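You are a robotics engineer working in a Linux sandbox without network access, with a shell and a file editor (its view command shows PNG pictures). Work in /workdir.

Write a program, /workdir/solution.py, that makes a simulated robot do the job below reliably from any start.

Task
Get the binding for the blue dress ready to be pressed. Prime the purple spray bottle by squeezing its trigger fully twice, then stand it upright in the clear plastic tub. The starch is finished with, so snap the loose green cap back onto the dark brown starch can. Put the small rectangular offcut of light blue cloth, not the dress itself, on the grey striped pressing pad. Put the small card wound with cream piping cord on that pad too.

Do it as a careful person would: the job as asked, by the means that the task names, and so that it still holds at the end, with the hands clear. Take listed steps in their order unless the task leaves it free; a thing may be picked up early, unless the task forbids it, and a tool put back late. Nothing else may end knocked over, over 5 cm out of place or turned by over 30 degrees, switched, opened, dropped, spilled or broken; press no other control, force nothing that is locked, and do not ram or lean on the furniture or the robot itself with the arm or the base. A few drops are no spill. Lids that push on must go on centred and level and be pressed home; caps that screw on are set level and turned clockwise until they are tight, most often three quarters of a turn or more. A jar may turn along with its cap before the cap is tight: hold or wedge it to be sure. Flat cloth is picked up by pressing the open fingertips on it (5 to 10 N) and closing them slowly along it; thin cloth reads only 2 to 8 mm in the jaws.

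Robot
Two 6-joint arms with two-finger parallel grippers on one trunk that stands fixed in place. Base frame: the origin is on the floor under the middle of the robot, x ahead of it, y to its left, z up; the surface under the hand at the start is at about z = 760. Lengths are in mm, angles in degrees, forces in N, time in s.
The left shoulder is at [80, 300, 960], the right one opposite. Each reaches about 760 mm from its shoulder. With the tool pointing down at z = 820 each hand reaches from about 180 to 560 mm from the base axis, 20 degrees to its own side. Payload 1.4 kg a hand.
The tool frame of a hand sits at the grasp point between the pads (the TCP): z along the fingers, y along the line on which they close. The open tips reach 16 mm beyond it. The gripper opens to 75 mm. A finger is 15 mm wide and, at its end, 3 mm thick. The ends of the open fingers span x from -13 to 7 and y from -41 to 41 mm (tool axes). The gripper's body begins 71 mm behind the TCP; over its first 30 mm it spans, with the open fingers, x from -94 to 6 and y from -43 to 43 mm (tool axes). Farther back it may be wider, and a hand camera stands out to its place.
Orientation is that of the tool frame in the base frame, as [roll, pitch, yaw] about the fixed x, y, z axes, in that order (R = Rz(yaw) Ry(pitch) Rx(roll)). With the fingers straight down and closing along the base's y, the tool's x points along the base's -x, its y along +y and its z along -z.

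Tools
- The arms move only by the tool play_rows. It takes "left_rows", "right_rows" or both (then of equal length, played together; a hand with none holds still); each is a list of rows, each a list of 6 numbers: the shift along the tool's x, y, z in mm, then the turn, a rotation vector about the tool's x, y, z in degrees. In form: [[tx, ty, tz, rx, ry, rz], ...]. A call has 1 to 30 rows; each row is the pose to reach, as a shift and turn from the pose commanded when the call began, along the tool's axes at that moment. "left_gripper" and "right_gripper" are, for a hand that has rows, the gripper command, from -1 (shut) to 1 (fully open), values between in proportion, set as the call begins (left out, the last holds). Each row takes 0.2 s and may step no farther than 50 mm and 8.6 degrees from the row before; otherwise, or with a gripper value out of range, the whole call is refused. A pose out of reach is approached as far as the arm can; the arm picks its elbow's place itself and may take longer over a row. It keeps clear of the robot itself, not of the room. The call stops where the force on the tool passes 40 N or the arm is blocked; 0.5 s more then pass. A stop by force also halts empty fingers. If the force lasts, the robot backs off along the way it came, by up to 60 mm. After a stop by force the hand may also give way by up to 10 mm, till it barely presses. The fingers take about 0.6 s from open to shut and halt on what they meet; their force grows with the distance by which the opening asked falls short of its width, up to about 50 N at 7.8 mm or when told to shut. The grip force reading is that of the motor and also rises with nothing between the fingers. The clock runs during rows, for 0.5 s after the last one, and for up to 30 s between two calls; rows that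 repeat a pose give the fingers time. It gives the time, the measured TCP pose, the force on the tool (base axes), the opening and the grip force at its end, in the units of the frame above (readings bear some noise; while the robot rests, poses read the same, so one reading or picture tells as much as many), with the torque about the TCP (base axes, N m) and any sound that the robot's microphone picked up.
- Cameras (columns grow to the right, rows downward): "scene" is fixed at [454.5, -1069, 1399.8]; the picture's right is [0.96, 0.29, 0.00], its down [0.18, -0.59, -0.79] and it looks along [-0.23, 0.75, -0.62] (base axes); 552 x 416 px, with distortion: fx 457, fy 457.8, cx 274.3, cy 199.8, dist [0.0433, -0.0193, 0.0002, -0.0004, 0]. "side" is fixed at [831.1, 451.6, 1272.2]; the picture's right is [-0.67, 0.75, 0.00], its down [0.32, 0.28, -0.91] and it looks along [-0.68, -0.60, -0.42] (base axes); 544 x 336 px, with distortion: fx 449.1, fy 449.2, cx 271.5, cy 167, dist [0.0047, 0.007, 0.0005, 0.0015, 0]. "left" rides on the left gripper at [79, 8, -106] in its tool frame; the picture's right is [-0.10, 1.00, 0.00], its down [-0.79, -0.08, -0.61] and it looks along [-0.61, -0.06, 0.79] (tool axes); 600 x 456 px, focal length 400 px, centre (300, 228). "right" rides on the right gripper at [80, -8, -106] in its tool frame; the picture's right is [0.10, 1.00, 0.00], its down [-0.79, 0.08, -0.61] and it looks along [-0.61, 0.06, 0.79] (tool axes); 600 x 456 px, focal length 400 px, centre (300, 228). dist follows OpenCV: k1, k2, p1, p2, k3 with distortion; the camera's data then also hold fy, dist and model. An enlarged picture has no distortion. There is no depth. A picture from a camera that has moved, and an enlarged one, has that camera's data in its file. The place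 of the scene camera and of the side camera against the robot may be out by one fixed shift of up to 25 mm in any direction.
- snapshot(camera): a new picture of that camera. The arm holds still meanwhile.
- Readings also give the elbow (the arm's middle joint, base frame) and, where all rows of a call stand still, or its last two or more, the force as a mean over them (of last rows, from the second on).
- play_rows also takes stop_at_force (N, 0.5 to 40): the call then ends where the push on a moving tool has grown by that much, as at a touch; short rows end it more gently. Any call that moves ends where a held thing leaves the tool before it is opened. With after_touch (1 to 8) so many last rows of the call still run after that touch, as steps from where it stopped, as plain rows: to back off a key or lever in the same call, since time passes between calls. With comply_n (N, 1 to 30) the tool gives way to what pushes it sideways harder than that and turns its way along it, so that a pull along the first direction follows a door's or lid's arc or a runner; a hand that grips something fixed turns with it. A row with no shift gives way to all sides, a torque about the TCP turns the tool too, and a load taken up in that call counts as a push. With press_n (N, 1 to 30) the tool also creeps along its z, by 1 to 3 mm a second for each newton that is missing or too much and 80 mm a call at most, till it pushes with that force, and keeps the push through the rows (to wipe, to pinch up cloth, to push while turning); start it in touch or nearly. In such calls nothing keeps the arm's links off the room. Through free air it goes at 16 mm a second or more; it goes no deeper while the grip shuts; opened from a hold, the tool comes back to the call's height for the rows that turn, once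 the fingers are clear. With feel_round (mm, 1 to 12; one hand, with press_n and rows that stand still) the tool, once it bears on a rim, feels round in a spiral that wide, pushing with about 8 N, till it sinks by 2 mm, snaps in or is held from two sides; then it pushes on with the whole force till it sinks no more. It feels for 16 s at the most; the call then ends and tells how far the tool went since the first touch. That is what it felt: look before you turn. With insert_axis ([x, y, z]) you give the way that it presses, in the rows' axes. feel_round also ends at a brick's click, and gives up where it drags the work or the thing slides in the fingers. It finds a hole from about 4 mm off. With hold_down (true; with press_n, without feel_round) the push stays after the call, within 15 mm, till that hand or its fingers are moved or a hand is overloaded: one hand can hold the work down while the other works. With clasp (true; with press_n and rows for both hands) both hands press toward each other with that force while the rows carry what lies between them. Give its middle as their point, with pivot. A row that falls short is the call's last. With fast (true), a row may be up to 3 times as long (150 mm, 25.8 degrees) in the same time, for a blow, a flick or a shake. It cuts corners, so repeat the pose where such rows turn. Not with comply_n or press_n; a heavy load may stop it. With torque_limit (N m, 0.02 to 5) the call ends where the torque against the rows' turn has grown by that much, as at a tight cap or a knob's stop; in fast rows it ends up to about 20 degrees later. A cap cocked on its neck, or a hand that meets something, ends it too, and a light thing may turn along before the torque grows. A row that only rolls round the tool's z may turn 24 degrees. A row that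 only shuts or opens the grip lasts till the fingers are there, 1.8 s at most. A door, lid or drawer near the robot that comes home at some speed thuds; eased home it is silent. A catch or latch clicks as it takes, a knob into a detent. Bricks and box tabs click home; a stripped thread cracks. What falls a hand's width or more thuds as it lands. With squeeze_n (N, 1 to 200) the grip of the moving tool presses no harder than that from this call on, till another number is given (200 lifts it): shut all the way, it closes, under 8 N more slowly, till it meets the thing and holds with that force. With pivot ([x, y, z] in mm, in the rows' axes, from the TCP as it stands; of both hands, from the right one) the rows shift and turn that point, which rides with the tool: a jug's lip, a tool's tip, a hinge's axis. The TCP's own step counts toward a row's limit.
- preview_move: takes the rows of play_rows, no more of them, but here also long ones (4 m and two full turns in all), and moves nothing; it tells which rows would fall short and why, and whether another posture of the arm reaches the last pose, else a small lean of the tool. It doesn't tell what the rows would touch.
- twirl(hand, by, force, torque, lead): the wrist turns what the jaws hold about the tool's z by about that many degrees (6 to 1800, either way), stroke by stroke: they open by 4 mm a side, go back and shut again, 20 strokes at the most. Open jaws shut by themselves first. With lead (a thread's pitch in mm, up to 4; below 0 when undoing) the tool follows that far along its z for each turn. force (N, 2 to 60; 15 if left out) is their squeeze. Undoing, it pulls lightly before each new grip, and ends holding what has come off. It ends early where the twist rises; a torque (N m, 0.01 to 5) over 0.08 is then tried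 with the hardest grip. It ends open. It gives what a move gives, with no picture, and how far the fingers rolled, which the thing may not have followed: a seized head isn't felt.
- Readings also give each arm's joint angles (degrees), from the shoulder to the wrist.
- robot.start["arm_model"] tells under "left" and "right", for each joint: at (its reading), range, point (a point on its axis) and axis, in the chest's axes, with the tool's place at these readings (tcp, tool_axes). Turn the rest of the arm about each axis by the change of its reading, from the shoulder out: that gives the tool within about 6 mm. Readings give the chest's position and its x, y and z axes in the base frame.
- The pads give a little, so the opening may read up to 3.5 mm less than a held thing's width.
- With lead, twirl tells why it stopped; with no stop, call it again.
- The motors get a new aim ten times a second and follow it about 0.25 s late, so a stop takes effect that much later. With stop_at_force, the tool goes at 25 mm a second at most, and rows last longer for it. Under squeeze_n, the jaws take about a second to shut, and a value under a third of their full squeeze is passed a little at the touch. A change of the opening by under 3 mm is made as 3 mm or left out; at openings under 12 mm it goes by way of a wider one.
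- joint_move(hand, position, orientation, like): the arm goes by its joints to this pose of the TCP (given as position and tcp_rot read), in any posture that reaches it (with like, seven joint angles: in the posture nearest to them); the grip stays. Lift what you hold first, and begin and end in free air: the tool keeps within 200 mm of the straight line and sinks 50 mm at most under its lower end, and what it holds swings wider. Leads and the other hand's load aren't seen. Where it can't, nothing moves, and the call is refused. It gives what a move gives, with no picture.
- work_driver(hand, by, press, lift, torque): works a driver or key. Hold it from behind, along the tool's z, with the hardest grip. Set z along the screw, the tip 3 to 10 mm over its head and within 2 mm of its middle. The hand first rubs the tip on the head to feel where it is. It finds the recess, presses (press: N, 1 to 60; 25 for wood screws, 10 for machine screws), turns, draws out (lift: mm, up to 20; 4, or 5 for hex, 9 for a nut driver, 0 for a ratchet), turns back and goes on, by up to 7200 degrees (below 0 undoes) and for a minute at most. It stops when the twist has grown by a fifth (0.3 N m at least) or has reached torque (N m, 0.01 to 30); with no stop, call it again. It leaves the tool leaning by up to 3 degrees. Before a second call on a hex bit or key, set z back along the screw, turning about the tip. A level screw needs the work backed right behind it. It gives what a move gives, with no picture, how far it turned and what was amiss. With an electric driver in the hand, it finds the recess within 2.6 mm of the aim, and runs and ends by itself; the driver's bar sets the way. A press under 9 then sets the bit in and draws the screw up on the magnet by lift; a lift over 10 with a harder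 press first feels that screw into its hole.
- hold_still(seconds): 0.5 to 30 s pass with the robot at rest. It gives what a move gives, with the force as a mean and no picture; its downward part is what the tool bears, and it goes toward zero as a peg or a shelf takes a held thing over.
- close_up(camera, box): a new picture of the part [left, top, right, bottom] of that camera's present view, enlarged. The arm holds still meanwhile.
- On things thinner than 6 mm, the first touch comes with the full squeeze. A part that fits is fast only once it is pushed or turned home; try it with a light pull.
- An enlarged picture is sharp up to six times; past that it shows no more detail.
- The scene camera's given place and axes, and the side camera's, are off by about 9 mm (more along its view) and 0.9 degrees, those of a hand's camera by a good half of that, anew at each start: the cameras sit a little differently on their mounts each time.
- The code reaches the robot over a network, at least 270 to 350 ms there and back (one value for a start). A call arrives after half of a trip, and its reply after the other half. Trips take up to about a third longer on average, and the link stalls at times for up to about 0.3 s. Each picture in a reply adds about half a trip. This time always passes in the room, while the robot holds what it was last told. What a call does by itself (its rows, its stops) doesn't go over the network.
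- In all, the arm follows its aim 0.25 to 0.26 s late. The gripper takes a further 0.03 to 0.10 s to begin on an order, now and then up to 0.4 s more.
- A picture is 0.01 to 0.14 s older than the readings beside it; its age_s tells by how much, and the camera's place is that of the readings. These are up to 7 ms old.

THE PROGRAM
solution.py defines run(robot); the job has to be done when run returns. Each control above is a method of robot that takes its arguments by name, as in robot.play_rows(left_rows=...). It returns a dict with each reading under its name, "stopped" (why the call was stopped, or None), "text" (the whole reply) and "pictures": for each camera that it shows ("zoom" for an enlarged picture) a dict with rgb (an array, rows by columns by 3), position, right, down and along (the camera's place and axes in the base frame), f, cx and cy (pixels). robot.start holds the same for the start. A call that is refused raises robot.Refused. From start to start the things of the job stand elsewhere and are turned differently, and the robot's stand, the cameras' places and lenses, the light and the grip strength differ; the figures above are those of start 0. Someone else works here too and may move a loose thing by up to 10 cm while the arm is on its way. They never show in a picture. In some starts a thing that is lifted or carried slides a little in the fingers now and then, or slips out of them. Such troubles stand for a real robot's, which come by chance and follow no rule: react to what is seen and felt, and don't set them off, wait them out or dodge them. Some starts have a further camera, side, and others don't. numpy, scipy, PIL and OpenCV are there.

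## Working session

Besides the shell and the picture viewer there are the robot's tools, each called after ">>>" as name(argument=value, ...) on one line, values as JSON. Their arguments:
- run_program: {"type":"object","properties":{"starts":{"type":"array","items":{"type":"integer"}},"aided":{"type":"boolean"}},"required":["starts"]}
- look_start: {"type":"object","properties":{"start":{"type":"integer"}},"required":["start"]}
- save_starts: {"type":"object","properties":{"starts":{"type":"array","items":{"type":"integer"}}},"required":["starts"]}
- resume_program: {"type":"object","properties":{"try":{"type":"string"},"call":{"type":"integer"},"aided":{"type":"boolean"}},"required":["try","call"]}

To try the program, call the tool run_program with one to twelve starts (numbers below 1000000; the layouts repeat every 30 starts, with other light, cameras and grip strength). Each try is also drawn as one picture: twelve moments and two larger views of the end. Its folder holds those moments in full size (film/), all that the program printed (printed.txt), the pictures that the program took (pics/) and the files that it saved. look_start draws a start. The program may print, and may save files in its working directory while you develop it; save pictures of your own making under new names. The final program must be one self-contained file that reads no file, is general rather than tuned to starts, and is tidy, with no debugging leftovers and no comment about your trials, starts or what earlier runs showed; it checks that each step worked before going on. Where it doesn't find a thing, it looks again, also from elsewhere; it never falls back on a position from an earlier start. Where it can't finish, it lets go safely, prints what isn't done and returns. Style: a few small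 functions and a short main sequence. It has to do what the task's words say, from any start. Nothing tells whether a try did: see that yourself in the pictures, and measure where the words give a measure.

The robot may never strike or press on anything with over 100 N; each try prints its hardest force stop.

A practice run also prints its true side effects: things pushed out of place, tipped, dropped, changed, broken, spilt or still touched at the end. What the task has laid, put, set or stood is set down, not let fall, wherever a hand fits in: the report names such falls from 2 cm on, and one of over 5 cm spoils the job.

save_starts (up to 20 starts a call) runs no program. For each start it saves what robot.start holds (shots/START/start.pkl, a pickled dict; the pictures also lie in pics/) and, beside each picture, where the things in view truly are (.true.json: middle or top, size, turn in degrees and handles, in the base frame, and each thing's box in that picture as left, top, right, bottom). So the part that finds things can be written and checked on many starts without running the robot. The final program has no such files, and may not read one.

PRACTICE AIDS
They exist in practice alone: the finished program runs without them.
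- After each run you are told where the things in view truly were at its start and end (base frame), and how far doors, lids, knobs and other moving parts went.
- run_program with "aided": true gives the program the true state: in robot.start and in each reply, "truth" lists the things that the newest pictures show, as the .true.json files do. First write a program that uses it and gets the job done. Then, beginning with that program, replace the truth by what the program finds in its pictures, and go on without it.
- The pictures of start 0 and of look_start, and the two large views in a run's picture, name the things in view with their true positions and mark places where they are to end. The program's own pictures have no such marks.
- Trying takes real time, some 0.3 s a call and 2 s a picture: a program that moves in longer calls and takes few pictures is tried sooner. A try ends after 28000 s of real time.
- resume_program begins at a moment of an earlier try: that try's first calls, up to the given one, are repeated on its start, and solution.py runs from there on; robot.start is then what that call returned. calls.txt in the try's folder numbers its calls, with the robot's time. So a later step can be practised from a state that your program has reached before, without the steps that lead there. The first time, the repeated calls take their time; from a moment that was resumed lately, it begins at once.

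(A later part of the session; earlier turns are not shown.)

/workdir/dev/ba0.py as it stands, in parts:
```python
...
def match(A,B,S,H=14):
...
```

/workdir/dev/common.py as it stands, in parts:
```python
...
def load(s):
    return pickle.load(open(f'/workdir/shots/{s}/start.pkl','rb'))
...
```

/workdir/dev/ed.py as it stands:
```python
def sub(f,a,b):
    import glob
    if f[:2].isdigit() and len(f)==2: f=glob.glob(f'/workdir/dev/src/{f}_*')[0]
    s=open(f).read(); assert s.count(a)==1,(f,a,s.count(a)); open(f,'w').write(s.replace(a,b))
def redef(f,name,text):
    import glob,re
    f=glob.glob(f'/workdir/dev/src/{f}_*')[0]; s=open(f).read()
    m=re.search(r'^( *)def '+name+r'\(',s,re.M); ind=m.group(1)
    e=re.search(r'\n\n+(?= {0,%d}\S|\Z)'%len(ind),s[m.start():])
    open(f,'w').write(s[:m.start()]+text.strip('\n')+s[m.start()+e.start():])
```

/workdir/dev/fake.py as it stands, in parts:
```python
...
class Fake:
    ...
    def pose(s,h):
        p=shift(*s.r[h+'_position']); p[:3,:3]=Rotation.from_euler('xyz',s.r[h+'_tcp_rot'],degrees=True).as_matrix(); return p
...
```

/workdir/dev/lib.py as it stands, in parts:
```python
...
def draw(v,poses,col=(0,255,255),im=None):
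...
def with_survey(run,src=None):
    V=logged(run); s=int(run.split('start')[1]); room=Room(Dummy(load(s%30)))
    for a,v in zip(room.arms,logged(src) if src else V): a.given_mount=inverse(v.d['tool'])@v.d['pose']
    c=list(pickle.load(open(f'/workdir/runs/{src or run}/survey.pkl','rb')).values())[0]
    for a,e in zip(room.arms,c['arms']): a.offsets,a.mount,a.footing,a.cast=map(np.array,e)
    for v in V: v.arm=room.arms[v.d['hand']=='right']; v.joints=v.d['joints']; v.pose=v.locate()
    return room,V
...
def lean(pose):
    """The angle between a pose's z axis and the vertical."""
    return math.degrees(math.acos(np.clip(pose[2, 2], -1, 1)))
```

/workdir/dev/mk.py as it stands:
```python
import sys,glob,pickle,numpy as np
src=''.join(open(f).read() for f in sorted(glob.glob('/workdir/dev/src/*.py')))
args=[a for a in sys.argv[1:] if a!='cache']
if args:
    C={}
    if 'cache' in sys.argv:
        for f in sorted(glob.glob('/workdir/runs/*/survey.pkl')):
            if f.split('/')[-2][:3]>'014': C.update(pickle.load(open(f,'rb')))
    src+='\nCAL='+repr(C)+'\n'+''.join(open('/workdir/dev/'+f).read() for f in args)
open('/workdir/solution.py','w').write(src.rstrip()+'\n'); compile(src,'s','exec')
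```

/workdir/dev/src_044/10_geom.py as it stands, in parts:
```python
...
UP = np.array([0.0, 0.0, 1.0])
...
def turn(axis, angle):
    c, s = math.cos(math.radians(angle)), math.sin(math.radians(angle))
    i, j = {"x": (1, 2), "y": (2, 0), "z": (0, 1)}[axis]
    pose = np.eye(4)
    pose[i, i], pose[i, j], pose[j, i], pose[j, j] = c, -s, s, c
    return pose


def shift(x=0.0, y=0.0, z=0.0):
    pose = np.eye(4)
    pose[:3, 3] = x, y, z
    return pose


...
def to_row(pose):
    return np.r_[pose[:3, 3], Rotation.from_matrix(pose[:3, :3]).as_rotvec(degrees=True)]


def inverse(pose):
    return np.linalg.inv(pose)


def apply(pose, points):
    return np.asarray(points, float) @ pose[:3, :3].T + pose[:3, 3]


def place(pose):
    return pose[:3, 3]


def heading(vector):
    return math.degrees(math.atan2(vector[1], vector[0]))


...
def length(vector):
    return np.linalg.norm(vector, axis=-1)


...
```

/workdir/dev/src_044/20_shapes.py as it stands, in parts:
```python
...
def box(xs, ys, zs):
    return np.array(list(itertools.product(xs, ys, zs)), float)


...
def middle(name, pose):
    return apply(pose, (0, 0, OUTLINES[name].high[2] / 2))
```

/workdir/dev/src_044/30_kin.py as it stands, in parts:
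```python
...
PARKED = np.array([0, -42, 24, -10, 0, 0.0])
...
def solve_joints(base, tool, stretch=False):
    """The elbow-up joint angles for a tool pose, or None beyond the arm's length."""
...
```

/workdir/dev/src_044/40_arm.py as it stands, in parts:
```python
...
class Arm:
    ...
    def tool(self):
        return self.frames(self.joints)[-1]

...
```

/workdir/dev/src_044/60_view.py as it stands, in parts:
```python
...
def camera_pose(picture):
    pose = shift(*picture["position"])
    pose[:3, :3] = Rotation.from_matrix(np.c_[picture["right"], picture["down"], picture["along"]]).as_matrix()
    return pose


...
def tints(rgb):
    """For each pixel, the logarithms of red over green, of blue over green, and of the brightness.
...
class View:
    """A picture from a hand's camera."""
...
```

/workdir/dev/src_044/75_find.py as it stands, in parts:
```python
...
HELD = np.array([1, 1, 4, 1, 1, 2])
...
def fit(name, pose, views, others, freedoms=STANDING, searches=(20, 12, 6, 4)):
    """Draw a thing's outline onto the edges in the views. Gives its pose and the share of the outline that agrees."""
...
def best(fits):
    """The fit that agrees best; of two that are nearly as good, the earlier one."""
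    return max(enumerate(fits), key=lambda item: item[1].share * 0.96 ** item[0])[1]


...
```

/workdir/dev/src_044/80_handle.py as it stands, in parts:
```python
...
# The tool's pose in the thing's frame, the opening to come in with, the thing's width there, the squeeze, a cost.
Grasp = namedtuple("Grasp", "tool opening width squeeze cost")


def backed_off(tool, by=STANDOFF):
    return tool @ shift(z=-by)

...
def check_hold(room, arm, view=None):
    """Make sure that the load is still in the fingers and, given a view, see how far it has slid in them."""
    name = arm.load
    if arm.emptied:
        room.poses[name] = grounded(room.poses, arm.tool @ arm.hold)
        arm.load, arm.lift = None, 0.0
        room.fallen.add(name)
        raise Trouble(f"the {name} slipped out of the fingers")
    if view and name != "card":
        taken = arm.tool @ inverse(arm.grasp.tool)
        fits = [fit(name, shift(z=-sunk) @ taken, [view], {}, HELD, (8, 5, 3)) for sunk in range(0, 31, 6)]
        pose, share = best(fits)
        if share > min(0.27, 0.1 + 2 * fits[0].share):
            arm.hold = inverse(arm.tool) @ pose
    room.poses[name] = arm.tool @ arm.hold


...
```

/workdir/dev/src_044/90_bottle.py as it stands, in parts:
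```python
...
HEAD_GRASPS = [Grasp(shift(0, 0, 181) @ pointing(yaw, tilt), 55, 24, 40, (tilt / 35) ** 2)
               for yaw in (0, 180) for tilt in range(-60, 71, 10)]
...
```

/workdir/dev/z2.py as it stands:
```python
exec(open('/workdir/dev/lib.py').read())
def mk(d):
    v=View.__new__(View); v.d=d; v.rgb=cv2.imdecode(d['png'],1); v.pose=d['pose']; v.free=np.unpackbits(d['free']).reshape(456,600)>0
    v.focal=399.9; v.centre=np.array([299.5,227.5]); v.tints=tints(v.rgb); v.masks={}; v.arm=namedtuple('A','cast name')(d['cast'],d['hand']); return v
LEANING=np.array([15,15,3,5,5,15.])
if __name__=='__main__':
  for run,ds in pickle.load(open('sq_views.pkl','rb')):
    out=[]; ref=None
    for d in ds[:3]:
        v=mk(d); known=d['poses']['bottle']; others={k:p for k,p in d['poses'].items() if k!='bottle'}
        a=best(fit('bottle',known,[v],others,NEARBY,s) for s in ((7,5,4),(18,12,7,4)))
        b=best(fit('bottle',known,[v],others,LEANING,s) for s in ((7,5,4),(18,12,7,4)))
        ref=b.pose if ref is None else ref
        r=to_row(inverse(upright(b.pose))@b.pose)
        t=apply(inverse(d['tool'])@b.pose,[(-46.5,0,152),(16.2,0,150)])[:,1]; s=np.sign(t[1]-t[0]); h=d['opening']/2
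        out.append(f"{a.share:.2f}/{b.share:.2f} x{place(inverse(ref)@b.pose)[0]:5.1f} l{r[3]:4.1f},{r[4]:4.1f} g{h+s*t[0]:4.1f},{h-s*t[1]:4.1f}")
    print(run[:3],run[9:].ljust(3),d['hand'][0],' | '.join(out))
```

>>> run_program(starts=[280])

```text
start 280: the program ran to its end; ended at 428 s after 199 calls; force stops 0; side effects: none; picture: runs/046_start280/film.png
truly, at the start (base frame, mm): small spray bottle middle [439.0, 103.0, 861.0], turned 163.0 degrees; small spray bottle trigger middle [468.0, 95.0, 918.0], turned to -0.0 degrees (shut 0.0, open 20.0); notions tub top [410.0, 230.0, 764.0], turned -4.0 degrees; starch can middle [409.0, 16.0, 823.0], turned -53.0 degrees; blue offcut middle [605.0, -104.0, 761.0], its own corners [[518.0, -163.0, 761.0], [685.0, -159.0, 767.0], [691.0, -54.0, 760.0], [524.0, -57.0, 760.0]], 100% lying open; pressing pad top [483.0, -310.0, 781.0], turned 0.0 degrees; card of piping cord middle [495.0, -19.0, 775.0], turned 102.0 degrees; spray button middle [409.0, 16.0, 891.0], slid to -0.0 (shut 0.0, open 2.0); starch can cap middle [340.0, 90.0, 777.0], turned -90.0 degrees; notions tub middle [410.0, 230.0, 785.0], turned 0.0 degrees; pressing pad middle [483.0, -310.0, 772.0], turned 0.0 degrees
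truly, at the end (base frame, mm): small spray bottle middle [419.0, 227.0, 865.0], turned 180.0 degrees; small spray bottle trigger middle [449.0, 227.0, 921.0], turned to -0.0 degrees (shut 0.0, open 20.0); notions tub top [410.0, 230.0, 763.0], turned -4.0 degrees; starch can middle [409.0, 16.0, 823.0], turned -53.0 degrees; blue offcut middle [520.0, -292.0, 787.0], its own corners [[454.0, -303.0, 781.0], [597.0, -334.0, 786.0], [590.0, -231.0, 780.0], [482.0, -303.0, 788.0]], 74% lying open; pressing pad top [483.0, -310.0, 781.0], turned 0.0 degrees; card of piping cord middle [409.0, -234.0, 794.0], turned 102.0 degrees; notions tub middle [410.0, 230.0, 785.0], turned 0.0 degrees; spray button middle [409.0, 16.0, 891.0], slid to -0.0 (shut 0.0, open 2.0); starch can cap middle [409.0, 16.0, 884.0], turned -70.0 degrees; pressing pad middle [483.0, -310.0, 772.0], turned 0.0 degrees; marker pen middle [350.0, 550.0, 769.0], turned -90.0 degrees
truly, parts that move: small spray bottle trigger turns from 0 (shut) to 20 (open) degrees: -0 at the start, -0 to 20 on the way, -0 at the end; spray button slides from 0 (shut) to 2 (open) mm: -0 at the start, -0 to -0 on the way, -0 at the end; bobbin cover slides from 0 (shut) to 38 (open) mm: 0 at the start, 0 to 0 on the way, 0 at the end; start button slides from 0 (shut) to 2 (open) mm: -0 at the start, -0 to -0 on the way, -0 at the end; reverse lever slides from 0 (shut) to 12 (open) mm: -0 at the start, -0 to -0 on the way, -0 at the end; stitch pattern dial turns from 0 (shut) to 90 (open) degrees: 0 at the start, 0 to 0 on the way, 0 at the end; stitch length dial turns from 0 (shut) to 180 (open) degrees: 0 at the start, 0 to 0 on the way, 0 at the end
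All done.
```

```bash
cd /workdir/dev; python mk.py; sed -n '/## prime/,/## stow/p' ../runs/046_start280/log.txt | cut -c1-150
```

```text
179 ## prime_bottle True
186 v28 spot tub 2 True 0.9 [407.  231.5 760. ] y180 l0.0
186 plan bottle left tilt 30 [-28.  15.   7. -50. -15. -32.] [407.  231.5 764. ] y180 l0.0
195 v29 glance left bottle True [431.8 129.3 759.8] y-179 l0.2 0.73
200 v30 glance left bottle True [431.9 129.5 759.9] y-178 l0.2 0.67
203   grip 23.8 37.1
208 v31 hold bottle 23.8 [ 88.9   0.3 155.2] [401.9 232.6 846.7] y180 l1.1 0.64
208 v32 glance left tub False [407.  231.5 760. ] y180 l0.0 0.0
216 v34 spot tub 2 True 0.83 [405.7 229.4 760. ] y179 l0.0
226 v35 hold bottle 23.8 [ 88.9   0.3 155.3] [404.4 229.2 845.8] y179 l0.2 0.63
230 v35 hold bottle 23.8 [ 88.9   0.3 155.3] [405.2 229.5 763.5] y179 l0.2 
249 v37 spot bottle 2 True 0.61 [405.8 228.6 764. ] y180 l0.0
249 v37 spot tub 2 True 0.87 [406.4 232.3 760. ] y-180 l0.0
249 ## stow_bottle True
```

```bash
cd /workdir/dev; cat ../runs/045_start280/pics/118_left.json | tr -d ' \n' | cut -c1-500; echo; cat > z4.py <<'E'
exec(open('/workdir/dev/lib.py').read())
import json
room,V=with_survey('046_start280')
def pic(n,opening):
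    j=json.load(open(f'/workdir/runs/045_start280/pics/{n}.json')); j=j.get('camera',j); arm=room.arms['right' in n]
    return j,arm
if __name__=='__main__':
    print(pic('118_left',0)[0].keys())
E
python z4.py; grep -h "hold bottle" ../runs/0[23]*/log.txt | wc -l
```

```text
{"position":[287.1,227.0,1077.7],"right":[-0.0138,0.9997,0.0215],"down":[0.3783,-0.0147,0.9256],"along":[0.9256,0.021,-0.3779],"f":399.9,"cx":300.0,"cy":228.0,"age_s":0.048}

dict_keys(['position', 'right', 'down', 'along', 'f', 'cx', 'cy', 'age_s'])
393
```

```bash
cd /workdir/dev; cat > z4.py <<'E'
exec(open('/workdir/dev/lib.py').read())
import json
room,V=with_survey('046_start280')
def pic(n,opening):
    j=json.load(open(f'/workdir/runs/045_start280/pics/{n}.json')); arm=room.arms['right' in n]
    j['rgb']=cv2.imread(f'/workdir/runs/045_start280/pics/{n}.png')[...,::-1].copy()
    arm.joints=solve_joints(arm.base,camera_pose(j)@inverse(arm.given_mount),True); arm.reply=dict(arm.reply); arm.reply[arm.name+'_grip_width']=opening
    v=View(room,arm,j); v.tool=arm.tool; return v
if __name__=='__main__':
    g=HEAD_GRASPS[9]; print(lean(g.tool),place(inverse(g.tool)))
    g=min(HEAD_GRASPS,key=lambda g:length(to_row(V[31].d['hold']@g.tool)))
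    ims=[]
    a=pic('119_left',23.8); b=pic('121_right',0); c=pic('123_right',0); room.arms[1].joints=PARKED
    taken=a.tool@inverse(g.tool); print('taken',to_row(taken))
    f=best(fit('bottle',shift(x,0,z)@taken,[b,c],{},np.array([20,20,20,10,10,10.])) for x in (-20,0,20) for z in (0,-20))
    print('right cam',to_row(inverse(taken@shift(z=181))@f.pose@shift(z=181)),f.share); ims+=[draw(c,{'bottle':f.pose})]
    for n in ('118_left','130_left'):
        v=pic(n,23.8); taken=v.tool@inverse(g.tool)
        fits=[fit('bottle',shift(z=-s)@taken,[v],{},HELD,(8,5,3)) for s in range(0,31,6)]
        print(n,place(taken),lean(taken),[round(f.share,2) for f in fits],to_row(inverse(taken@shift(z=181))@best(fits).pose@shift(z=181)))
        F=[fit('bottle',taken@shift(x,0,181-s)@turn('y',r)@shift(z=-181),[v],{},np.array([4,4,4,4,4,2.]),(8,5,3)) for s in range(0,31,10) for x in (-15,0,15,30) for r in (-10,0,10)]
        for f in sorted(F,key=lambda f:-f.share)[:4]: print('  ',round(f.share,2),to_row(inverse(taken@shift(z=181))@f.pose@shift(z=181)))
        ims.append(draw(v,{'bottle':max(F,key=lambda f:f.share).pose},im=draw(v,{'bottle':best(fits).pose},(255,0,0))))
    cv2.imwrite('/tmp/z4.png',np.hstack(ims)[...,::-1])
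E
python z4.py
```

```text
150.0 [ 90.5    0.   156.75]
taken [ 402.31  233.76  841.27   -1.2     0.69 -179.96]
right cam [ 19.44   0.04 -27.39  -0.6   -0.93  -0.07] 0.7610294117647058
118_left [402.28 233.76 841.26] 0.8887623338397714 [np.float64(0.17), np.float64(0.22), np.float64(0.27), np.float64(0.33), np.float64(0.35), np.float64(0.42)] [ -0.35  -0.67 -34.21   0.39  -0.03   0.18]
   0.75 [ 18.85  -0.66 -24.03   0.57  -4.01   0.45]
   0.74 [ 21.6   -0.59 -24.51   0.37  -1.     0.12]
   0.73 [ 16.01  -0.72 -24.83   0.81  -3.67   0.86]
   0.73 [ 19.4   -0.33 -26.07  -0.25   0.43   0.03]
130_left [404.96 229.11 840.34] 0.7648358944032814 [np.float64(0.17), np.float64(0.22), np.float64(0.27), np.float64(0.33), np.float64(0.36), np.float64(0.43)] [ -0.27  -0.65 -34.15   0.37  -0.03   0.14]
   0.75 [ 18.67  -0.66 -23.99   0.61  -3.9    0.48]
   0.74 [ 21.39  -0.58 -24.6    0.38  -1.03   0.1 ]
   0.74 [ 16.12  -0.66 -24.9    0.67  -3.37   0.82]
   0.73 [ 19.4   -0.34 -26.1   -0.23   0.5    0.01]
```

View /tmp/z4.png

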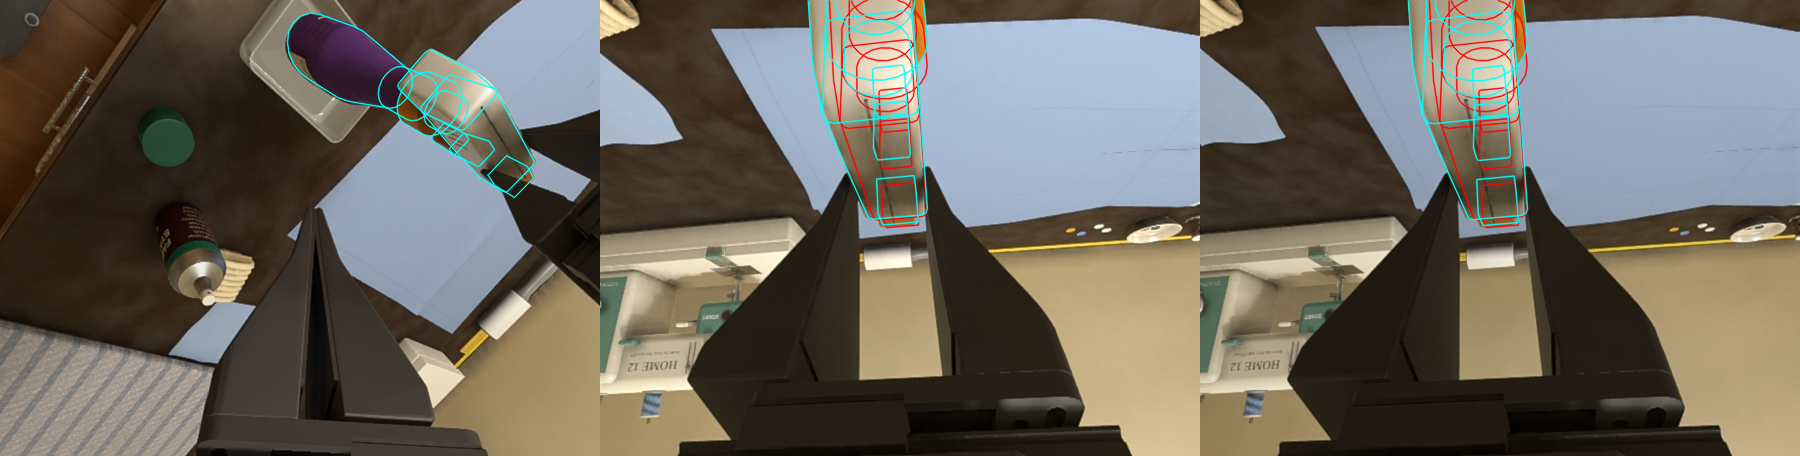

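```bash
cd /workdir/dev; cat > z5.py <<'E'
import re,os
exec(open('/workdir/dev/lib.py').read())
runs=[f.split('/')[-2] for f in sorted(glob.glob('/workdir/runs/*/views.pkl')) if f.split('/')[-2][:3]>='019']
casts={r:None for r in runs}
def mk(d):
    v=View.__new__(View); v.rgb=cv2.imdecode(d['png'],1); v.free=np.unpackbits(d['free']).reshape(456,600)>0; v.tints=tints(v.rgb); return v
D=[]
for run in runs:
    A=pickle.load(open(f'/workdir/runs/{run}/views.pkl','rb')); h0=None
    if len(A)<15 or 'hold' not in A[0]: continue
    for l in open(f'/workdir/runs/{run}/log.txt'):
        if re.match(r'\d+ +grip',l): h0=None
        g=re.match(r'\d+ v(\d+) hold (bottle|cap) .* l[\d.]+ ([\d.]+)',l)
        if g:
            d=A[int(g[1])]; h0=d['hold'] if h0 is None else h0
            if h0 is not None: D.append((run,int(g[1]),g[2],h0,d))
pickle.dump(D,open('hold_views.pkl','wb')); print(len(D))
E
python z5.py; cat > z6.py <<'E'
from z2 import *
R=[]
for run,k,name,h0,d in pickle.load(open('hold_views.pkl','rb')):
    v=mk(d); taken=d['tool']@h0; side=np.cross(d['tool'][:3,1],UP); side/=length(side)
    fits=[fit(name,shift(z=-s)@taken,[v],{},HELD,(8,5,3)) for s in range(0,31,6)]; a=best(fits)
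    mid=lambda p:(middle(name,p) if name=='cap' else apply(p,(0,0,181)))
    da=mid(a.pose)-mid(taken)
    if length(da)<3 and a.share>0.55: R.append((run,k,name,a.share,None)); continue
    b=max((fit(name,shift(*(x*side-s*UP))@taken,[v],{},np.array([3,3,3,1,1,2.]),(8,5,3)) for s in range(0,31,8) for x in (-20,-10,0,10,20)),key=lambda f:f.share)
    db=mid(b.pose)-mid(taken)
    if length(da)>4 or b.share>a.share+0.06: print(run,k,name,f'tilt {180-lean(d["tool"]):.0f} s0 {fits[0].share:.2f} | {a.share:.2f} side {da@side:.1f} z {da[2]:.1f} | {b.share:.2f} side {db@side:.1f} z {db[2]:.1f}',flush=True)
print(len(R))
E
time python z6.py
```

```text
674
021_start140 38 cap tilt 25 s0 0.38 | 0.38 side -0.1 z -1.9 | 0.49 side 11.5 z -13.6
021_start140 42 cap tilt 25 s0 0.38 | 0.38 side -0.0 z -1.9 | 0.48 side 8.4 z -10.1
021_start140 43 cap tilt 25 s0 0.42 | 0.42 side -0.0 z -1.6 | 0.49 side 11.4 z -13.6
021_start140 58 cap tilt 25 s0 0.39 | 0.39 side 0.0 z -0.1 | 0.47 side 12.4 z -12.7
021_start141 40 cap tilt 15 s0 0.44 | 0.44 side -0.1 z -1.1 | 0.52 side 0.1 z -1.1
021_start141 42 cap tilt 15 s0 0.48 | 0.48 side -0.1 z -1.1 | 0.57 side 0.2 z -1.2
021_start142 29 bottle tilt 29 s0 0.53 | 0.67 side 0.2 z -10.6 | 0.67 side 2.4 z -12.6
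021_start142 33 bottle tilt 30 s0 0.52 | 0.67 side 0.4 z -10.6 | 0.67 side 0.5 z -10.7
021_start143 38 cap tilt 15 s0 0.37 | 0.37 side 0.0 z -0.4 | 0.43 side 19.8 z -24.2
021_start144 43 cap tilt 25 s0 0.33 | 0.33 side 0.0 z 0.4 | 0.46 side -22.7 z -10.4
021_start145 38 cap tilt 15 s0 0.36 | 0.36 side 0.1 z 1.1 | 0.49 side 20.9 z -24.0
021_start145 40 cap tilt 15 s0 0.33 | 0.34 side 0.5 z 0.3 | 0.46 side 20.8 z -23.6
021_start145 41 cap tilt 15 s0 0.36 | 0.38 side 0.5 z 0.4 | 0.46 side 20.7 z -23.5
021_start145 42 cap tilt 15 s0 0.37 | 0.37 side 0.1 z 0.9 | 0.47 side 17.1 z -19.1
021_start146 45 cap tilt 15 s0 0.31 | 0.33 side 0.5 z 0.3 | 0.41 side -17.2 z -13.7
021_start147 38 cap tilt 15 s0 0.42 | 0.42 side 0.1 z 0.7 | 0.50 side -21.2 z -9.1
021_start148 40 cap tilt 5 s0 0.46 | 0.46 side 0.5 z 2.1 | 0.52 side 7.9 z -14.7
021_start148 41 cap tilt 5 s0 0.43 | 0.43 side 0.4 z 2.3 | 0.57 side 12.6 z -21.9
021_start148 42 cap tilt 5 s0 0.42 | 0.46 side 1.0 z 1.0 | 0.52 side 12.9 z -22.2
021_start149 29 bottle tilt 39 s0 0.50 | 0.59 side -0.3 z -5.5 | 0.61 side -0.1 z -5.7
021_start149 33 bottle tilt 39 s0 0.53 | 0.62 side -0.3 z -5.5 | 0.62 side 0.0 z -5.7
021_start149 38 cap tilt 15 s0 0.32 | 0.36 side 0.4 z -0.7 | 0.45 side 4.2 z -4.5
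021_start149 40 cap tilt 15 s0 0.34 | 0.34 side 0.1 z 0.1 | 0.45 side 4.8 z -4.5
021_start149 41 cap tilt 15 s0 0.36 | 0.36 side 0.1 z 0.1 | 0.45 side 8.4 z -9.1
021_start149 42 cap tilt 15 s0 0.34 | 0.34 side 0.1 z -0.1 | 0.45 side 4.7 z -4.2
021_start151 38 cap tilt 15 s0 0.42 | 0.42 side -0.0 z 0.7 | 0.48 side -21.7 z -2.1
024_start152 16 bottle tilt 51 s0 0.02 | 0.20 side -0.3 z -31.8 | 0.36 side -17.8 z -20.2
024_start152 17 bottle tilt 50 s0 0.04 | 0.19 side -0.3 z -31.7 | 0.45 side -17.8 z -21.1
024_start152 18 bottle tilt 51 s0 0.05 | 0.29 side -0.3 z -30.6 | 0.52 side -18.0 z -20.2
024_start152 19 bottle tilt 50 s0 0.05 | 0.25 side -0.5 z -30.8 | 0.52 side -18.3 z -20.0
024_start152 24 bottle tilt 51 s0 0.04 | 0.20 side -0.2 z -30.2 | 0.36 side -16.7 z -20.4
024_start152 25 bottle tilt 50 s0 0.04 | 0.18 side -0.8 z -27.2 | 0.42 side -19.2 z -26.7
024_start156 43 cap tilt 15 s0 0.38 | 0.43 side 0.6 z -4.4 | 0.46 side -21.4 z -8.1
024_start158 38 cap tilt 16 s0 0.39 | 0.39 side 0.4 z 4.6 | 0.38 side 7.1 z -2.6
024_start158 40 cap tilt 15 s0 0.39 | 0.39 side 0.4 z 4.6 | 0.39 side 14.4 z -12.2
024_start158 41 cap tilt 15 s0 0.39 | 0.39 side 0.4 z 4.6 | 0.39 side 14.7 z -12.1
024_start158 42 cap tilt 15 s0 0.39 | 0.39 side 0.4 z 4.6 | 0.39 side 14.4 z -12.3
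024_start158 43 cap tilt 15 s0 0.38 | 0.41 side 0.6 z 1.7 | 0.49 side -11.2 z -16.6
024_start162 38 cap tilt 15 s0 0.43 | 0.47 side 0.6 z -0.6 | 0.56 side 4.1 z -3.9
024_start162 40 cap tilt 15 s0 0.43 | 0.43 side 0.2 z 0.3 | 0.49 side 3.8 z -3.5
024_start162 41 cap tilt 15 s0 0.47 | 0.50 side 0.7 z -0.6 | 0.59 side 4.0 z -3.4
024_start162 42 cap tilt 15 s0 0.50 | 0.53 side 0.6 z -0.7 | 0.62 side 3.3 z -3.5
026_start164 24 bottle tilt 29 s0 0.09 | 0.30 side -2.4 z -32.7 | 0.73 side -14.8 z -25.9
026_start164 28 bottle tilt 28 s0 0.08 | 0.25 side -2.0 z -33.1 | 0.70 side -15.2 z -25.8
026_start164 33 cap tilt 5 s0 0.44 | 0.46 side 0.9 z -0.4 | 0.54 side 12.5 z -21.7
026_start164 35 cap tilt 4 s0 0.41 | 0.45 side 0.9 z -0.5 | 0.58 side 7.6 z -14.5
026_start164 36 cap tilt 5 s0 0.41 | 0.47 side 0.9 z -0.3 | 0.57 side 9.5 z -16.1
026_start164 37 cap tilt 5 s0 0.41 | 0.45 side 0.9 z -0.5 | 0.57 side 12.7 z -22.7
026_start166 38 cap tilt 15 s0 0.41 | 0.41 side 0.2 z 2.1 | 0.50 side -23.1 z -1.9
026_start168 43 cap tilt 15 s0 0.39 | 0.39 side 0.2 z 2.1 | 0.45 side -17.8 z -14.2
026_start169 24 bottle tilt 29 s0 0.52 | 0.62 side -1.0 z -7.6 | 0.64 side -0.9 z -7.9
026_start169 28 bottle tilt 29 s0 0.55 | 0.64 side -0.8 z -7.7 | 0.64 side -0.6 z -8.0
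026_start169 35 cap tilt 15 s0 0.38 | 0.42 side 0.3 z -3.7 | 0.50 side 5.3 z -10.3
026_start169 37 cap tilt 15 s0 0.38 | 0.43 side 0.3 z -3.8 | 0.55 side 6.1 z -10.0
026_start172 38 cap tilt 15 s0 0.36 | 0.36 side 0.1 z 1.0 | 0.55 side 21.1 z -25.4
026_start172 40 cap tilt 15 s0 0.36 | 0.36 side 0.1 z 0.9 | 0.55 side 21.1 z -25.2
026_start172 41 cap tilt 15 s0 0.39 | 0.39 side 0.1 z 0.9 | 0.48 side 20.9 z -25.1
026_start172 42 cap tilt 15 s0 0.36 | 0.36 side 0.1 z 1.0 | 0.46 side 20.9 z -24.9
027_start174 38 cap tilt 15 s0 0.37 | 0.37 side 0.5 z 6.1 | 0.39 side 15.6 z -11.1
027_start174 39 cap tilt 15 s0 0.36 | 0.36 side 0.5 z 6.1 | 0.38 side 3.5 z 2.8
027_start174 49 cap tilt 25 s0 0.17 | 0.27 side 0.1 z -5.0 | 0.46 side -23.5 z -8.2
027_start175 38 cap tilt 15 s0 0.34 | 0.34 side 0.2 z 1.7 | 0.44 side 19.9 z -24.3
027_start175 40 cap tilt 15 s0 0.34 | 0.34 side 0.2 z 1.7 | 0.43 side 16.0 z -19.5
027_start175 41 cap tilt 15 s0 0.34 | 0.34 side 0.2 z 1.7 | 0.46 side 16.1 z -19.8
027_start175 42 cap tilt 15 s0 0.34 | 0.34 side 0.2 z 1.7 | 0.43 side 19.7 z -24.0
027_start176 16 bottle tilt 29 s0 0.59 | 0.59 side -1.0 z -4.9 | 0.61 side -3.4 z -3.1
027_start176 17 bottle tilt 29 s0 0.59 | 0.59 side -1.0 z -5.1 | 0.61 side 1.3 z -6.9
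027_start176 38 cap tilt 15 s0 0.36 | 0.36 side 0.1 z 1.5 | 0.43 side 12.0 z -14.6
027_start176 40 cap tilt 15 s0 0.35 | 0.35 side 0.1 z 1.5 | 0.43 side 12.0 z -14.6
027_start176 41 cap tilt 15 s0 0.36 | 0.36 side 0.1 z 1.5 | 0.45 side 8.2 z -9.1
027_start176 42 cap tilt 15 s0 0.37 | 0.37 side 0.1 z 1.4 | 0.43 side 8.3 z -9.4
027_start177 44 cap tilt 14 s0 0.44 | 0.44 side 0.0 z 0.0 | 0.52 side -20.0 z -1.5
027_start178 38 cap tilt 5 s0 0.43 | 0.43 side 0.4 z 2.0 | 0.56 side 13.7 z -22.5
027_start178 40 cap tilt 5 s0 0.41 | 0.41 side 0.4 z 2.1 | 0.54 side 16.0 z -26.0
027_start178 41 cap tilt 5 s0 0.46 | 0.46 side 0.5 z 1.7 | 0.57 side 16.3 z -27.1
027_start178 42 cap tilt 5 s0 0.44 | 0.44 side 0.5 z 1.9 | 0.51 side 13.7 z -22.8
027_start178 43 cap tilt 5 s0 0.42 | 0.42 side 0.4 z 1.2 | 0.49 side 13.1 z -22.2
027_start179 38 cap tilt 15 s0 0.44 | 0.44 side 0.2 z 0.1 | 0.51 side 4.0 z -3.7
027_start179 40 cap tilt 15 s0 0.42 | 0.42 side 0.2 z 0.1 | 0.51 side 3.8 z -4.5
027_start179 41 cap tilt 15 s0 0.45 | 0.45 side 0.3 z 0.0 | 0.52 side 3.9 z -3.6
027_start179 42 cap tilt 15 s0 0.42 | 0.42 side 0.2 z 0.1 | 0.51 side 3.8 z -4.5
027_start180 32 bottle tilt 29 s0 0.63 | 0.63 side -0.6 z -4.6 | 0.63 side -0.3 z -5.4
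027_start180 36 bottle tilt 29 s0 0.57 | 0.62 side -0.4 z -5.3 | 0.60 side -0.2 z -5.7
027_start183 35 bottle tilt 30 s0 0.19 | 0.37 side -1.4 z -32.8 | 0.75 side -15.2 z -26.5
027_start183 39 bottle tilt 29 s0 0.19 | 0.33 side -1.7 z -22.2 | 0.75 side -15.2 z -26.4
027_start183 44 cap tilt 14 s0 0.46 | 0.46 side 0.4 z 0.5 | 0.53 side 3.8 z -3.8
027_start183 46 cap tilt 15 s0 0.47 | 0.47 side 0.4 z 0.5 | 0.53 side 3.8 z -3.8
027_start183 47 cap tilt 15 s0 0.46 | 0.46 side 0.4 z 0.5 | 0.54 side 3.8 z -3.8
027_start183 48 cap tilt 15 s0 0.46 | 0.46 side 0.4 z 0.4 | 0.56 side 3.7 z -3.6
027_start184 38 cap tilt 15 s0 0.39 | 0.39 side 0.3 z 2.8 | 0.55 side 22.5 z -23.3
027_start184 40 cap tilt 15 s0 0.39 | 0.39 side 0.3 z 2.9 | 0.59 side 22.2 z -23.3
027_start184 41 cap tilt 15 s0 0.39 | 0.39 side 0.3 z 2.8 | 0.54 side 22.3 z -23.4
027_start184 42 cap tilt 15 s0 0.39 | 0.39 side 0.3 z 2.8 | 0.55 side 22.3 z -23.6
027_start184 43 cap tilt 15 s0 0.41 | 0.43 side 0.6 z 1.8 | 0.49 side 22.1 z -23.6
027_start185 47 cap tilt 25 s0 0.39 | 0.39 side 0.1 z 0.5 | 0.46 side 4.6 z -3.9
036_start221 38 cap tilt 15 s0 0.44 | 0.44 side 0.1 z -0.5 | 0.54 side 14.3 z -21.1
036_start221 42 cap tilt 14 s0 0.41 | 0.41 side 0.0 z -0.4 | 0.48 side 14.2 z -21.0
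036_start223 29 bottle tilt 39 s0 0.53 | 0.56 side 0.4 z -3.9 | 0.60 side 6.5 z -5.4
036_start224 33 cap tilt 5 s0 0.38 | 0.38 side 0.3 z 2.7 | 0.57 side 14.4 z -22.3
036_start224 35 cap tilt 5 s0 0.38 | 0.38 side 0.3 z 2.7 | 0.54 side 14.5 z -22.2
036_start224 36 cap tilt 5 s0 0.38 | 0.38 side 0.3 z 2.8 | 0.54 side 14.6 z -21.9
036_start224 37 cap tilt 5 s0 0.38 | 0.38 side 0.3 z 2.7 | 0.54 side 17.4 z -25.9
036_start226 38 cap tilt 15 s0 0.41 | 0.41 side 0.1 z 2.2 | 0.50 side -25.0 z -2.2
036_start229 35 cap tilt 14 s0 0.40 | 0.44 side 0.6 z -4.0 | 0.44 side 6.7 z -11.1
036_start231 43 cap tilt 15 s0 0.36 | 0.40 side 0.7 z -4.5 | 0.44 side -19.2 z -8.2
037_start232 38 cap tilt 15 s0 0.35 | 0.37 side 0.3 z -2.0 | 0.47 side 19.8 z -24.4
037_start232 40 cap tilt 15 s0 0.37 | 0.37 side -0.0 z -1.1 | 0.53 side 20.0 z -24.8
037_start232 41 cap tilt 14 s0 0.37 | 0.37 side -0.0 z -1.1 | 0.50 side 19.8 z -24.8
037_start232 42 cap tilt 15 s0 0.35 | 0.35 side -0.1 z -1.2 | 0.49 side 19.5 z -24.4
037_start232 43 cap tilt 15 s0 0.40 | 0.43 side 0.3 z -2.7 | 0.51 side 14.3 z -20.1
037_start233 41 cap tilt 15 s0 0.52 | 0.52 side 0.5 z 2.1 | 0.59 side 3.9 z -1.3
037_start234 29 bottle tilt 29 s0 0.61 | 0.67 side -0.0 z -5.0 | 0.68 side 3.8 z -7.5
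037_start234 33 bottle tilt 30 s0 0.60 | 0.66 side -0.0 z -5.2 | 0.66 side 3.9 z -7.5
037_start234 38 cap tilt 25 s0 0.39 | 0.39 side 0.3 z 4.6 | 0.41 side 2.6 z 2.7
037_start234 40 cap tilt 25 s0 0.39 | 0.39 side 0.3 z 4.6 | 0.41 side 8.5 z -2.1
037_start234 41 cap tilt 25 s0 0.39 | 0.39 side 0.3 z 4.7 | 0.41 side 2.7 z 2.7
037_start234 42 cap tilt 25 s0 0.39 | 0.39 side 0.3 z 4.7 | 0.41 side 8.5 z -2.1
037_start234 43 cap tilt 25 s0 0.28 | 0.28 side 0.3 z 4.1 | 0.47 side -25.1 z -3.8
037_start235 40 cap tilt 15 s0 0.35 | 0.35 side 0.3 z 4.0 | 0.40 side 14.6 z -12.5
037_start235 41 cap tilt 15 s0 0.35 | 0.35 side 0.3 z 4.0 | 0.40 side 14.6 z -12.5
037_start235 42 cap tilt 15 s0 0.33 | 0.33 side 0.3 z 3.8 | 0.40 side 14.6 z -12.5
037_start237 38 cap tilt 15 s0 0.42 | 0.42 side -0.0 z -0.0 | 0.50 side -20.1 z -8.5
037_start238 44 cap tilt 5 s0 0.42 | 0.42 side 0.2 z 0.6 | 0.57 side 16.3 z -26.3
037_start238 46 cap tilt 4 s0 0.42 | 0.42 side 0.2 z 0.6 | 0.55 side 13.2 z -22.8
037_start238 47 cap tilt 5 s0 0.42 | 0.42 side 0.2 z 0.5 | 0.55 side 13.5 z -22.6
037_start238 48 cap tilt 5 s0 0.44 | 0.44 side 0.2 z 0.7 | 0.59 side 13.6 z -23.0
037_start239 16 bottle tilt 49 s0 0.52 | 0.70 side 0.3 z -5.7 | 0.69 side 0.9 z -5.9
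037_start239 17 bottle tilt 50 s0 0.53 | 0.69 side 0.4 z -5.7 | 0.71 side 1.0 z -6.0
037_start239 29 bottle tilt 30 s0 0.10 | 0.54 side -3.2 z -25.3 | 0.74 side -9.4 z -21.7
037_start239 33 bottle tilt 28 s0 0.11 | 0.57 side -3.4 z -25.7 | 0.73 side -9.9 z -21.6
037_start239 38 cap tilt 15 s0 0.41 | 0.41 side 0.2 z 0.6 | 0.47 side 4.3 z -4.0
037_start239 41 cap tilt 15 s0 0.40 | 0.40 side 0.2 z 0.7 | 0.46 side 1.2 z -0.7
037_start239 42 cap tilt 15 s0 0.40 | 0.40 side 0.2 z 0.7 | 0.47 side 4.3 z -4.9
037_start246 29 bottle tilt 59 s0 0.46 | 0.46 side -0.6 z -5.5 | 0.47 side -1.8 z -5.1
037_start246 33 bottle tilt 59 s0 0.48 | 0.48 side -0.7 z -5.5 | 0.47 side -1.8 z -5.2
037_start246 43 cap tilt 15 s0 0.31 | 0.34 side 0.3 z -1.9 | 0.44 side 14.1 z -21.1
037_start247 40 cap tilt 25 s0 0.37 | 0.37 side -0.1 z -1.4 | 0.46 side -24.0 z -9.2
037_start248 43 cap tilt 15 s0 0.33 | 0.33 side 0.0 z -0.2 | 0.41 side -16.6 z -11.3
042_start272 45 cap tilt 25 s0 0.34 | 0.34 side 0.0 z 1.1 | 0.44 side -24.1 z -9.4
046_start280 45 cap tilt 25 s0 0.37 | 0.37 side -0.0 z 0.8 | 0.46 side -23.9 z -7.7
237
real	4m12.594s
user	4m9.733s
sys	0m2.879s
```

```bash
cd /workdir/dev; python - <<'E'
from ed import *
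sub('80','''        fits = [fit(name, shift(z=-sunk) @ taken, [view], {}, HELD, (8, 5, 3)) for sunk in range(0, 31, 6)]
''','''        downwards = [-by * UP for by in range(0, 31, 6)]
        to_the_tips = [by * arm.tool[:3, 2] for by in (30, 24, 36) if name == "bottle"]
        fits = [fit(name, shift(*slid) @ taken, [view], {}, HELD, (8, 5, 3)) for slid in downwards + to_the_tips]
''')
E
awk 'length>120' src/*.py; cat > z7.py <<'E'
from z2 import *
import types,z4
n=0
def test(tag,v,tool,h0):
    global n
    arm=types.SimpleNamespace(load='bottle',emptied=False,tool=tool,grasp=Grasp(inverse(h0),0,0,0,0),hold=h0); room=types.SimpleNamespace(poses={})
    check_hold(room,arm,v); r=to_row(shift(z=-181)@inverse(h0)@arm.hold@shift(z=181)); n+=1
    if abs(r[0])>3 or abs(r[2])>12: print(tag,r)
for run,k,name,h0,d in pickle.load(open('hold_views.pkl','rb')):
    if name=='bottle': test((run,k),mk(d),d['tool'],h0)
for p in ('118_left','130_left'):
    v=z4.pic(p,23.8); test(p,v,v.tool,z4.V[31].d['hold'])
print(n)
E
python z7.py
```

```text
('024_start152', 16) [  0.7   -0.7  -31.78   0.44   0.16   1.32]
('024_start152', 17) [  0.26  -1.01 -31.69   0.58   0.13   1.51]
('024_start152', 18) [  0.95  -1.56 -30.55   0.69   0.15   1.19]
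('024_start152', 19) [  0.42  -1.08 -30.82   0.8    0.23   0.31]
('024_start152', 24) [  0.7   -1.39 -30.2    0.46   0.07  -0.81]
('026_start164', 24) [ -2.06   0.51 -32.7   -0.25  -1.2    2.07]
('027_start183', 35) [  1.22  -0.95 -32.78   0.13   0.56   0.96]
('027_start183', 39) [  1.36  -0.65 -22.26   0.2    0.84  -0.12]
('037_start239', 29) [ -3.11   0.51 -25.3   -0.31  -1.63   2.09]
('037_start239', 33) [ -2.76   0.54 -25.77  -0.39  -1.74   2.21]
118_left [ -0.37  -0.67 -34.49   0.42  -0.04   0.11]
130_left [ -0.34  -0.76 -34.42   0.44  -0.07   0.3 ]
272
```

```bash
cd /workdir/dev; cat > z8.py <<'E'
from z2 import *
import z4
def test(tag,v,tool,h0):
    taken=tool@h0
    S=[-by*UP for by in range(0,31,6)]+[by*tool[:3,2] for by in (30,24,36)]
    F=[fit('bottle',shift(*s)@taken,[v],{},HELD,(8,5,3)) for s in S]
    print(tag,np.array([f.share for f in F]),(inverse(taken)@tool)[:3,2],to_row(shift(z=-181)@inverse(taken)@max(F,key=lambda f:f.share).pose@shift(z=181))[:3])
for run,k,name,h0,d in pickle.load(open('hold_views.pkl','rb')):
    if (run[-3:],k) in [('152',16),('152',18),('152',24),('164',24),('183',35),('239',29)] and name=='bottle' and run[:3]!='026' or (run,k)==('026_start164',24): test((run,k),mk(d),d['tool'],h0)
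v=z4.pic('118_left',23.8); test('280',v,v.tool,z4.V[31].d['hold'])
E
python z8.py
```

```text
('024_start152', 16) [0.02 0.06 0.08 0.1  0.12 0.2  0.07 0.07 0.08] [-0.77  0.   -0.64] [  0.7   -0.7  -31.78]
('024_start152', 18) [0.05 0.08 0.1  0.12 0.16 0.29 0.1  0.09 0.01] [-0.77  0.   -0.64] [  0.95  -1.56 -30.55]
('024_start152', 24) [0.04 0.06 0.08 0.09 0.16 0.2  0.03 0.03 0.04] [-0.77  0.   -0.64] [  0.7   -1.39 -30.2 ]
('026_start164', 24) [0.09 0.09 0.07 0.19 0.23 0.3  0.06 0.08 0.06] [ 0.5  -0.   -0.87] [ -2.06   0.51 -32.7 ]
('027_start183', 35) [0.19 0.23 0.28 0.34 0.32 0.37 0.21 0.19 0.23] [-0.5   0.   -0.87] [  1.22  -0.95 -32.78]
('037_start239', 29) [0.1  0.17 0.17 0.31 0.54 0.53 0.25 0.12 0.22] [ 0.5   0.   -0.87] [ -3.11   0.51 -25.3 ]
280 [0.17 0.21 0.28 0.33 0.36 0.43 0.21 0.2  0.27] [-0.5   0.   -0.87] [ -0.37  -0.67 -34.49]
```

```bash
cd /workdir/dev; python - <<'E'
from ed import *
sub('80','''        downwards = [-by * UP for by in range(0, 31, 6)]
        to_the_tips = [by * arm.tool[:3, 2] for by in (30, 24, 36) if name == "bottle"]
        fits = [fit(name, shift(*slid) @ taken, [view], {}, HELD, (8, 5, 3)) for slid in downwards + to_the_tips]
''','''        slides = apply(turn("z", heading(arm.tool[:, 0])), SLIDES[name])
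        fits = [fit(name, shift(*slide) @ taken, [view], {}, HELD, (8, 5, 3)) for slide in slides]
''')
sub('80','''    if view and name != "card":''','''    if view and name in SLIDES:''')
sub('80','''Grasp = namedtuple("Grasp", "tool opening width squeeze cost")
''','''Grasp = namedtuple("Grasp", "tool opening width squeeze cost")
# The slides in the fingers that the hand's camera can tell apart: down, and for the bottle also towards the camera.
SINKING = box([0], [0], range(0, -31, -6))
SLIDES = {"cap": SINKING, "bottle": np.vstack([SINKING, box((18, 11), [0], (-26, -20))])}
''')
E
awk 'length>120' src/*.py; python z7.py; cat src/92_cap.py
```

```text
('024_start152', 16) [ 17.57   1.84 -21.44  -0.73  -0.26   2.26]
('024_start152', 17) [ 17.33   1.76 -21.4   -0.63  -0.25   2.33]
('024_start152', 18) [ 17.97   1.58 -20.24  -0.53  -0.15   1.85]
('024_start152', 19) [ 17.53   1.54 -20.51  -0.47  -0.18   1.87]
('024_start152', 24) [ 18.32   1.05 -29.07  -0.45  -0.04   0.39]
('024_start152', 25) [ 18.15   1.21 -29.33  -0.53   0.09   0.17]
('026_start164', 24) [-16.17   0.65 -25.47  -0.07   0.7    0.19]
('026_start164', 28) [-16.07   0.46 -25.65  -0.09   0.47   0.09]
('027_start183', 35) [ 16.45  -0.95 -26.24   0.08  -0.64  -0.08]
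('027_start183', 39) [ 16.12  -0.89 -26.43   0.06  -0.67  -0.13]
('037_start239', 29) [ -9.64   0.1  -21.93  -0.43   0.62  -0.23]
('037_start239', 33) [ -9.29   0.19 -22.33  -0.39   0.6   -0.12]
118_left [ 18.89  -0.35 -26.35  -0.04   0.4    0.56]
130_left [ 18.92  -0.33 -26.33  -0.05   0.39   0.44]
272
# ---------------------------------------------------------------- the cap

CAP_GRASPS = [Grasp(shift(z=22) @ pointing(yaw, tilt) @ shift(3), 66, 42, 25, abs(tilt - 15) / 10)
              for yaw in range(0, 360, 15) for tilt in (-10, 5, 15, 25)]


def centre_cap(room, arm, seat, aside):
    """Bring the held cap from beside the can to just over its rim, by what the hand sees. Gives its seat."""
    views = []
    for offset in (aside, aside * (0.5, 0.5, 1), 42 * UP, 14 * UP):
        arm.slide(shift(*offset) @ seat @ inverse(arm.hold), 40)
        views.append(View(room, arm))
        check_hold(room, arm, views[-1])
        views[-1].hide("cap", room.poses["cap"])
        can = glance(room, arm, "can", views)
        if can is not None:
            seat = shift(*apply(can, CAP_SEAT * UP)) @ turn("z", heading(seat[:, 0]))
    arm.settle(shift(z=12) @ seat @ inverse(arm.hold), 0.8, place(arm.hold))
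    return seat


def press_cap(arm, seat):
    """Set the cap on the rim and press harder and harder; True once it snaps on."""
    arm.listen()
    arm.slide(seat @ inverse(arm.hold), 15)
    for force in (3, 6, 10, 14, 18, 22, 26):
        miss = place(arm.tool @ arm.hold) - place(seat)
        if length(miss[:2]) > 6 or not -16 < miss[2] < 8:
            break
        arm.press(force, arm.reach(shift(z=miss[2] - 1) @ seat @ inverse(arm.hold), spare=-1))
        if "snap" in arm.listen():
            return True
    return False


def cap_can(room):
    def seats():
        return [(room.poses["can"] @ shift(z=CAP_SEAT) @ turn("z", yaw), 0) for yaw in range(0, 360, 15)]

    def has_room(offset):
        joints = arm.reach(shift(*offset * 1.2) @ seat @ grasp.tool)
        return joints is not None and room.clearance(arm, joints, parked=True) > 5

    arm, grasp, seat = fetch(room, "cap", CAP_GRASPS, seats, 45, "can")
    away = turn("z", heading((seat @ grasp.tool)[:, 0]) + 180)
    aside = next(filter(has_room, apply(away, [(by, 0, 45) for by in (50, 35, 20)])), 45 * UP)
    seat = hover(room, arm, "can", seat, aside)
    for _ in range(2):
        seat = centre_cap(room, arm, seat, aside)
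        if press_cap(arm, seat):
            room.snapped = True
            return let_go(room, arm, grasp.opening)
        arm.press(0)
        arm.slide(shift(z=45) @ seat @ inverse(arm.hold), 40)
    raise Trouble("the cap did not snap on")
```

```bash
cd /workdir/dev; python mk.py; python unused.py; cp -r src src_047; cp ../solution.py solution_047.py
```

```text
long outline 27
long carrying_route 36
def run
```

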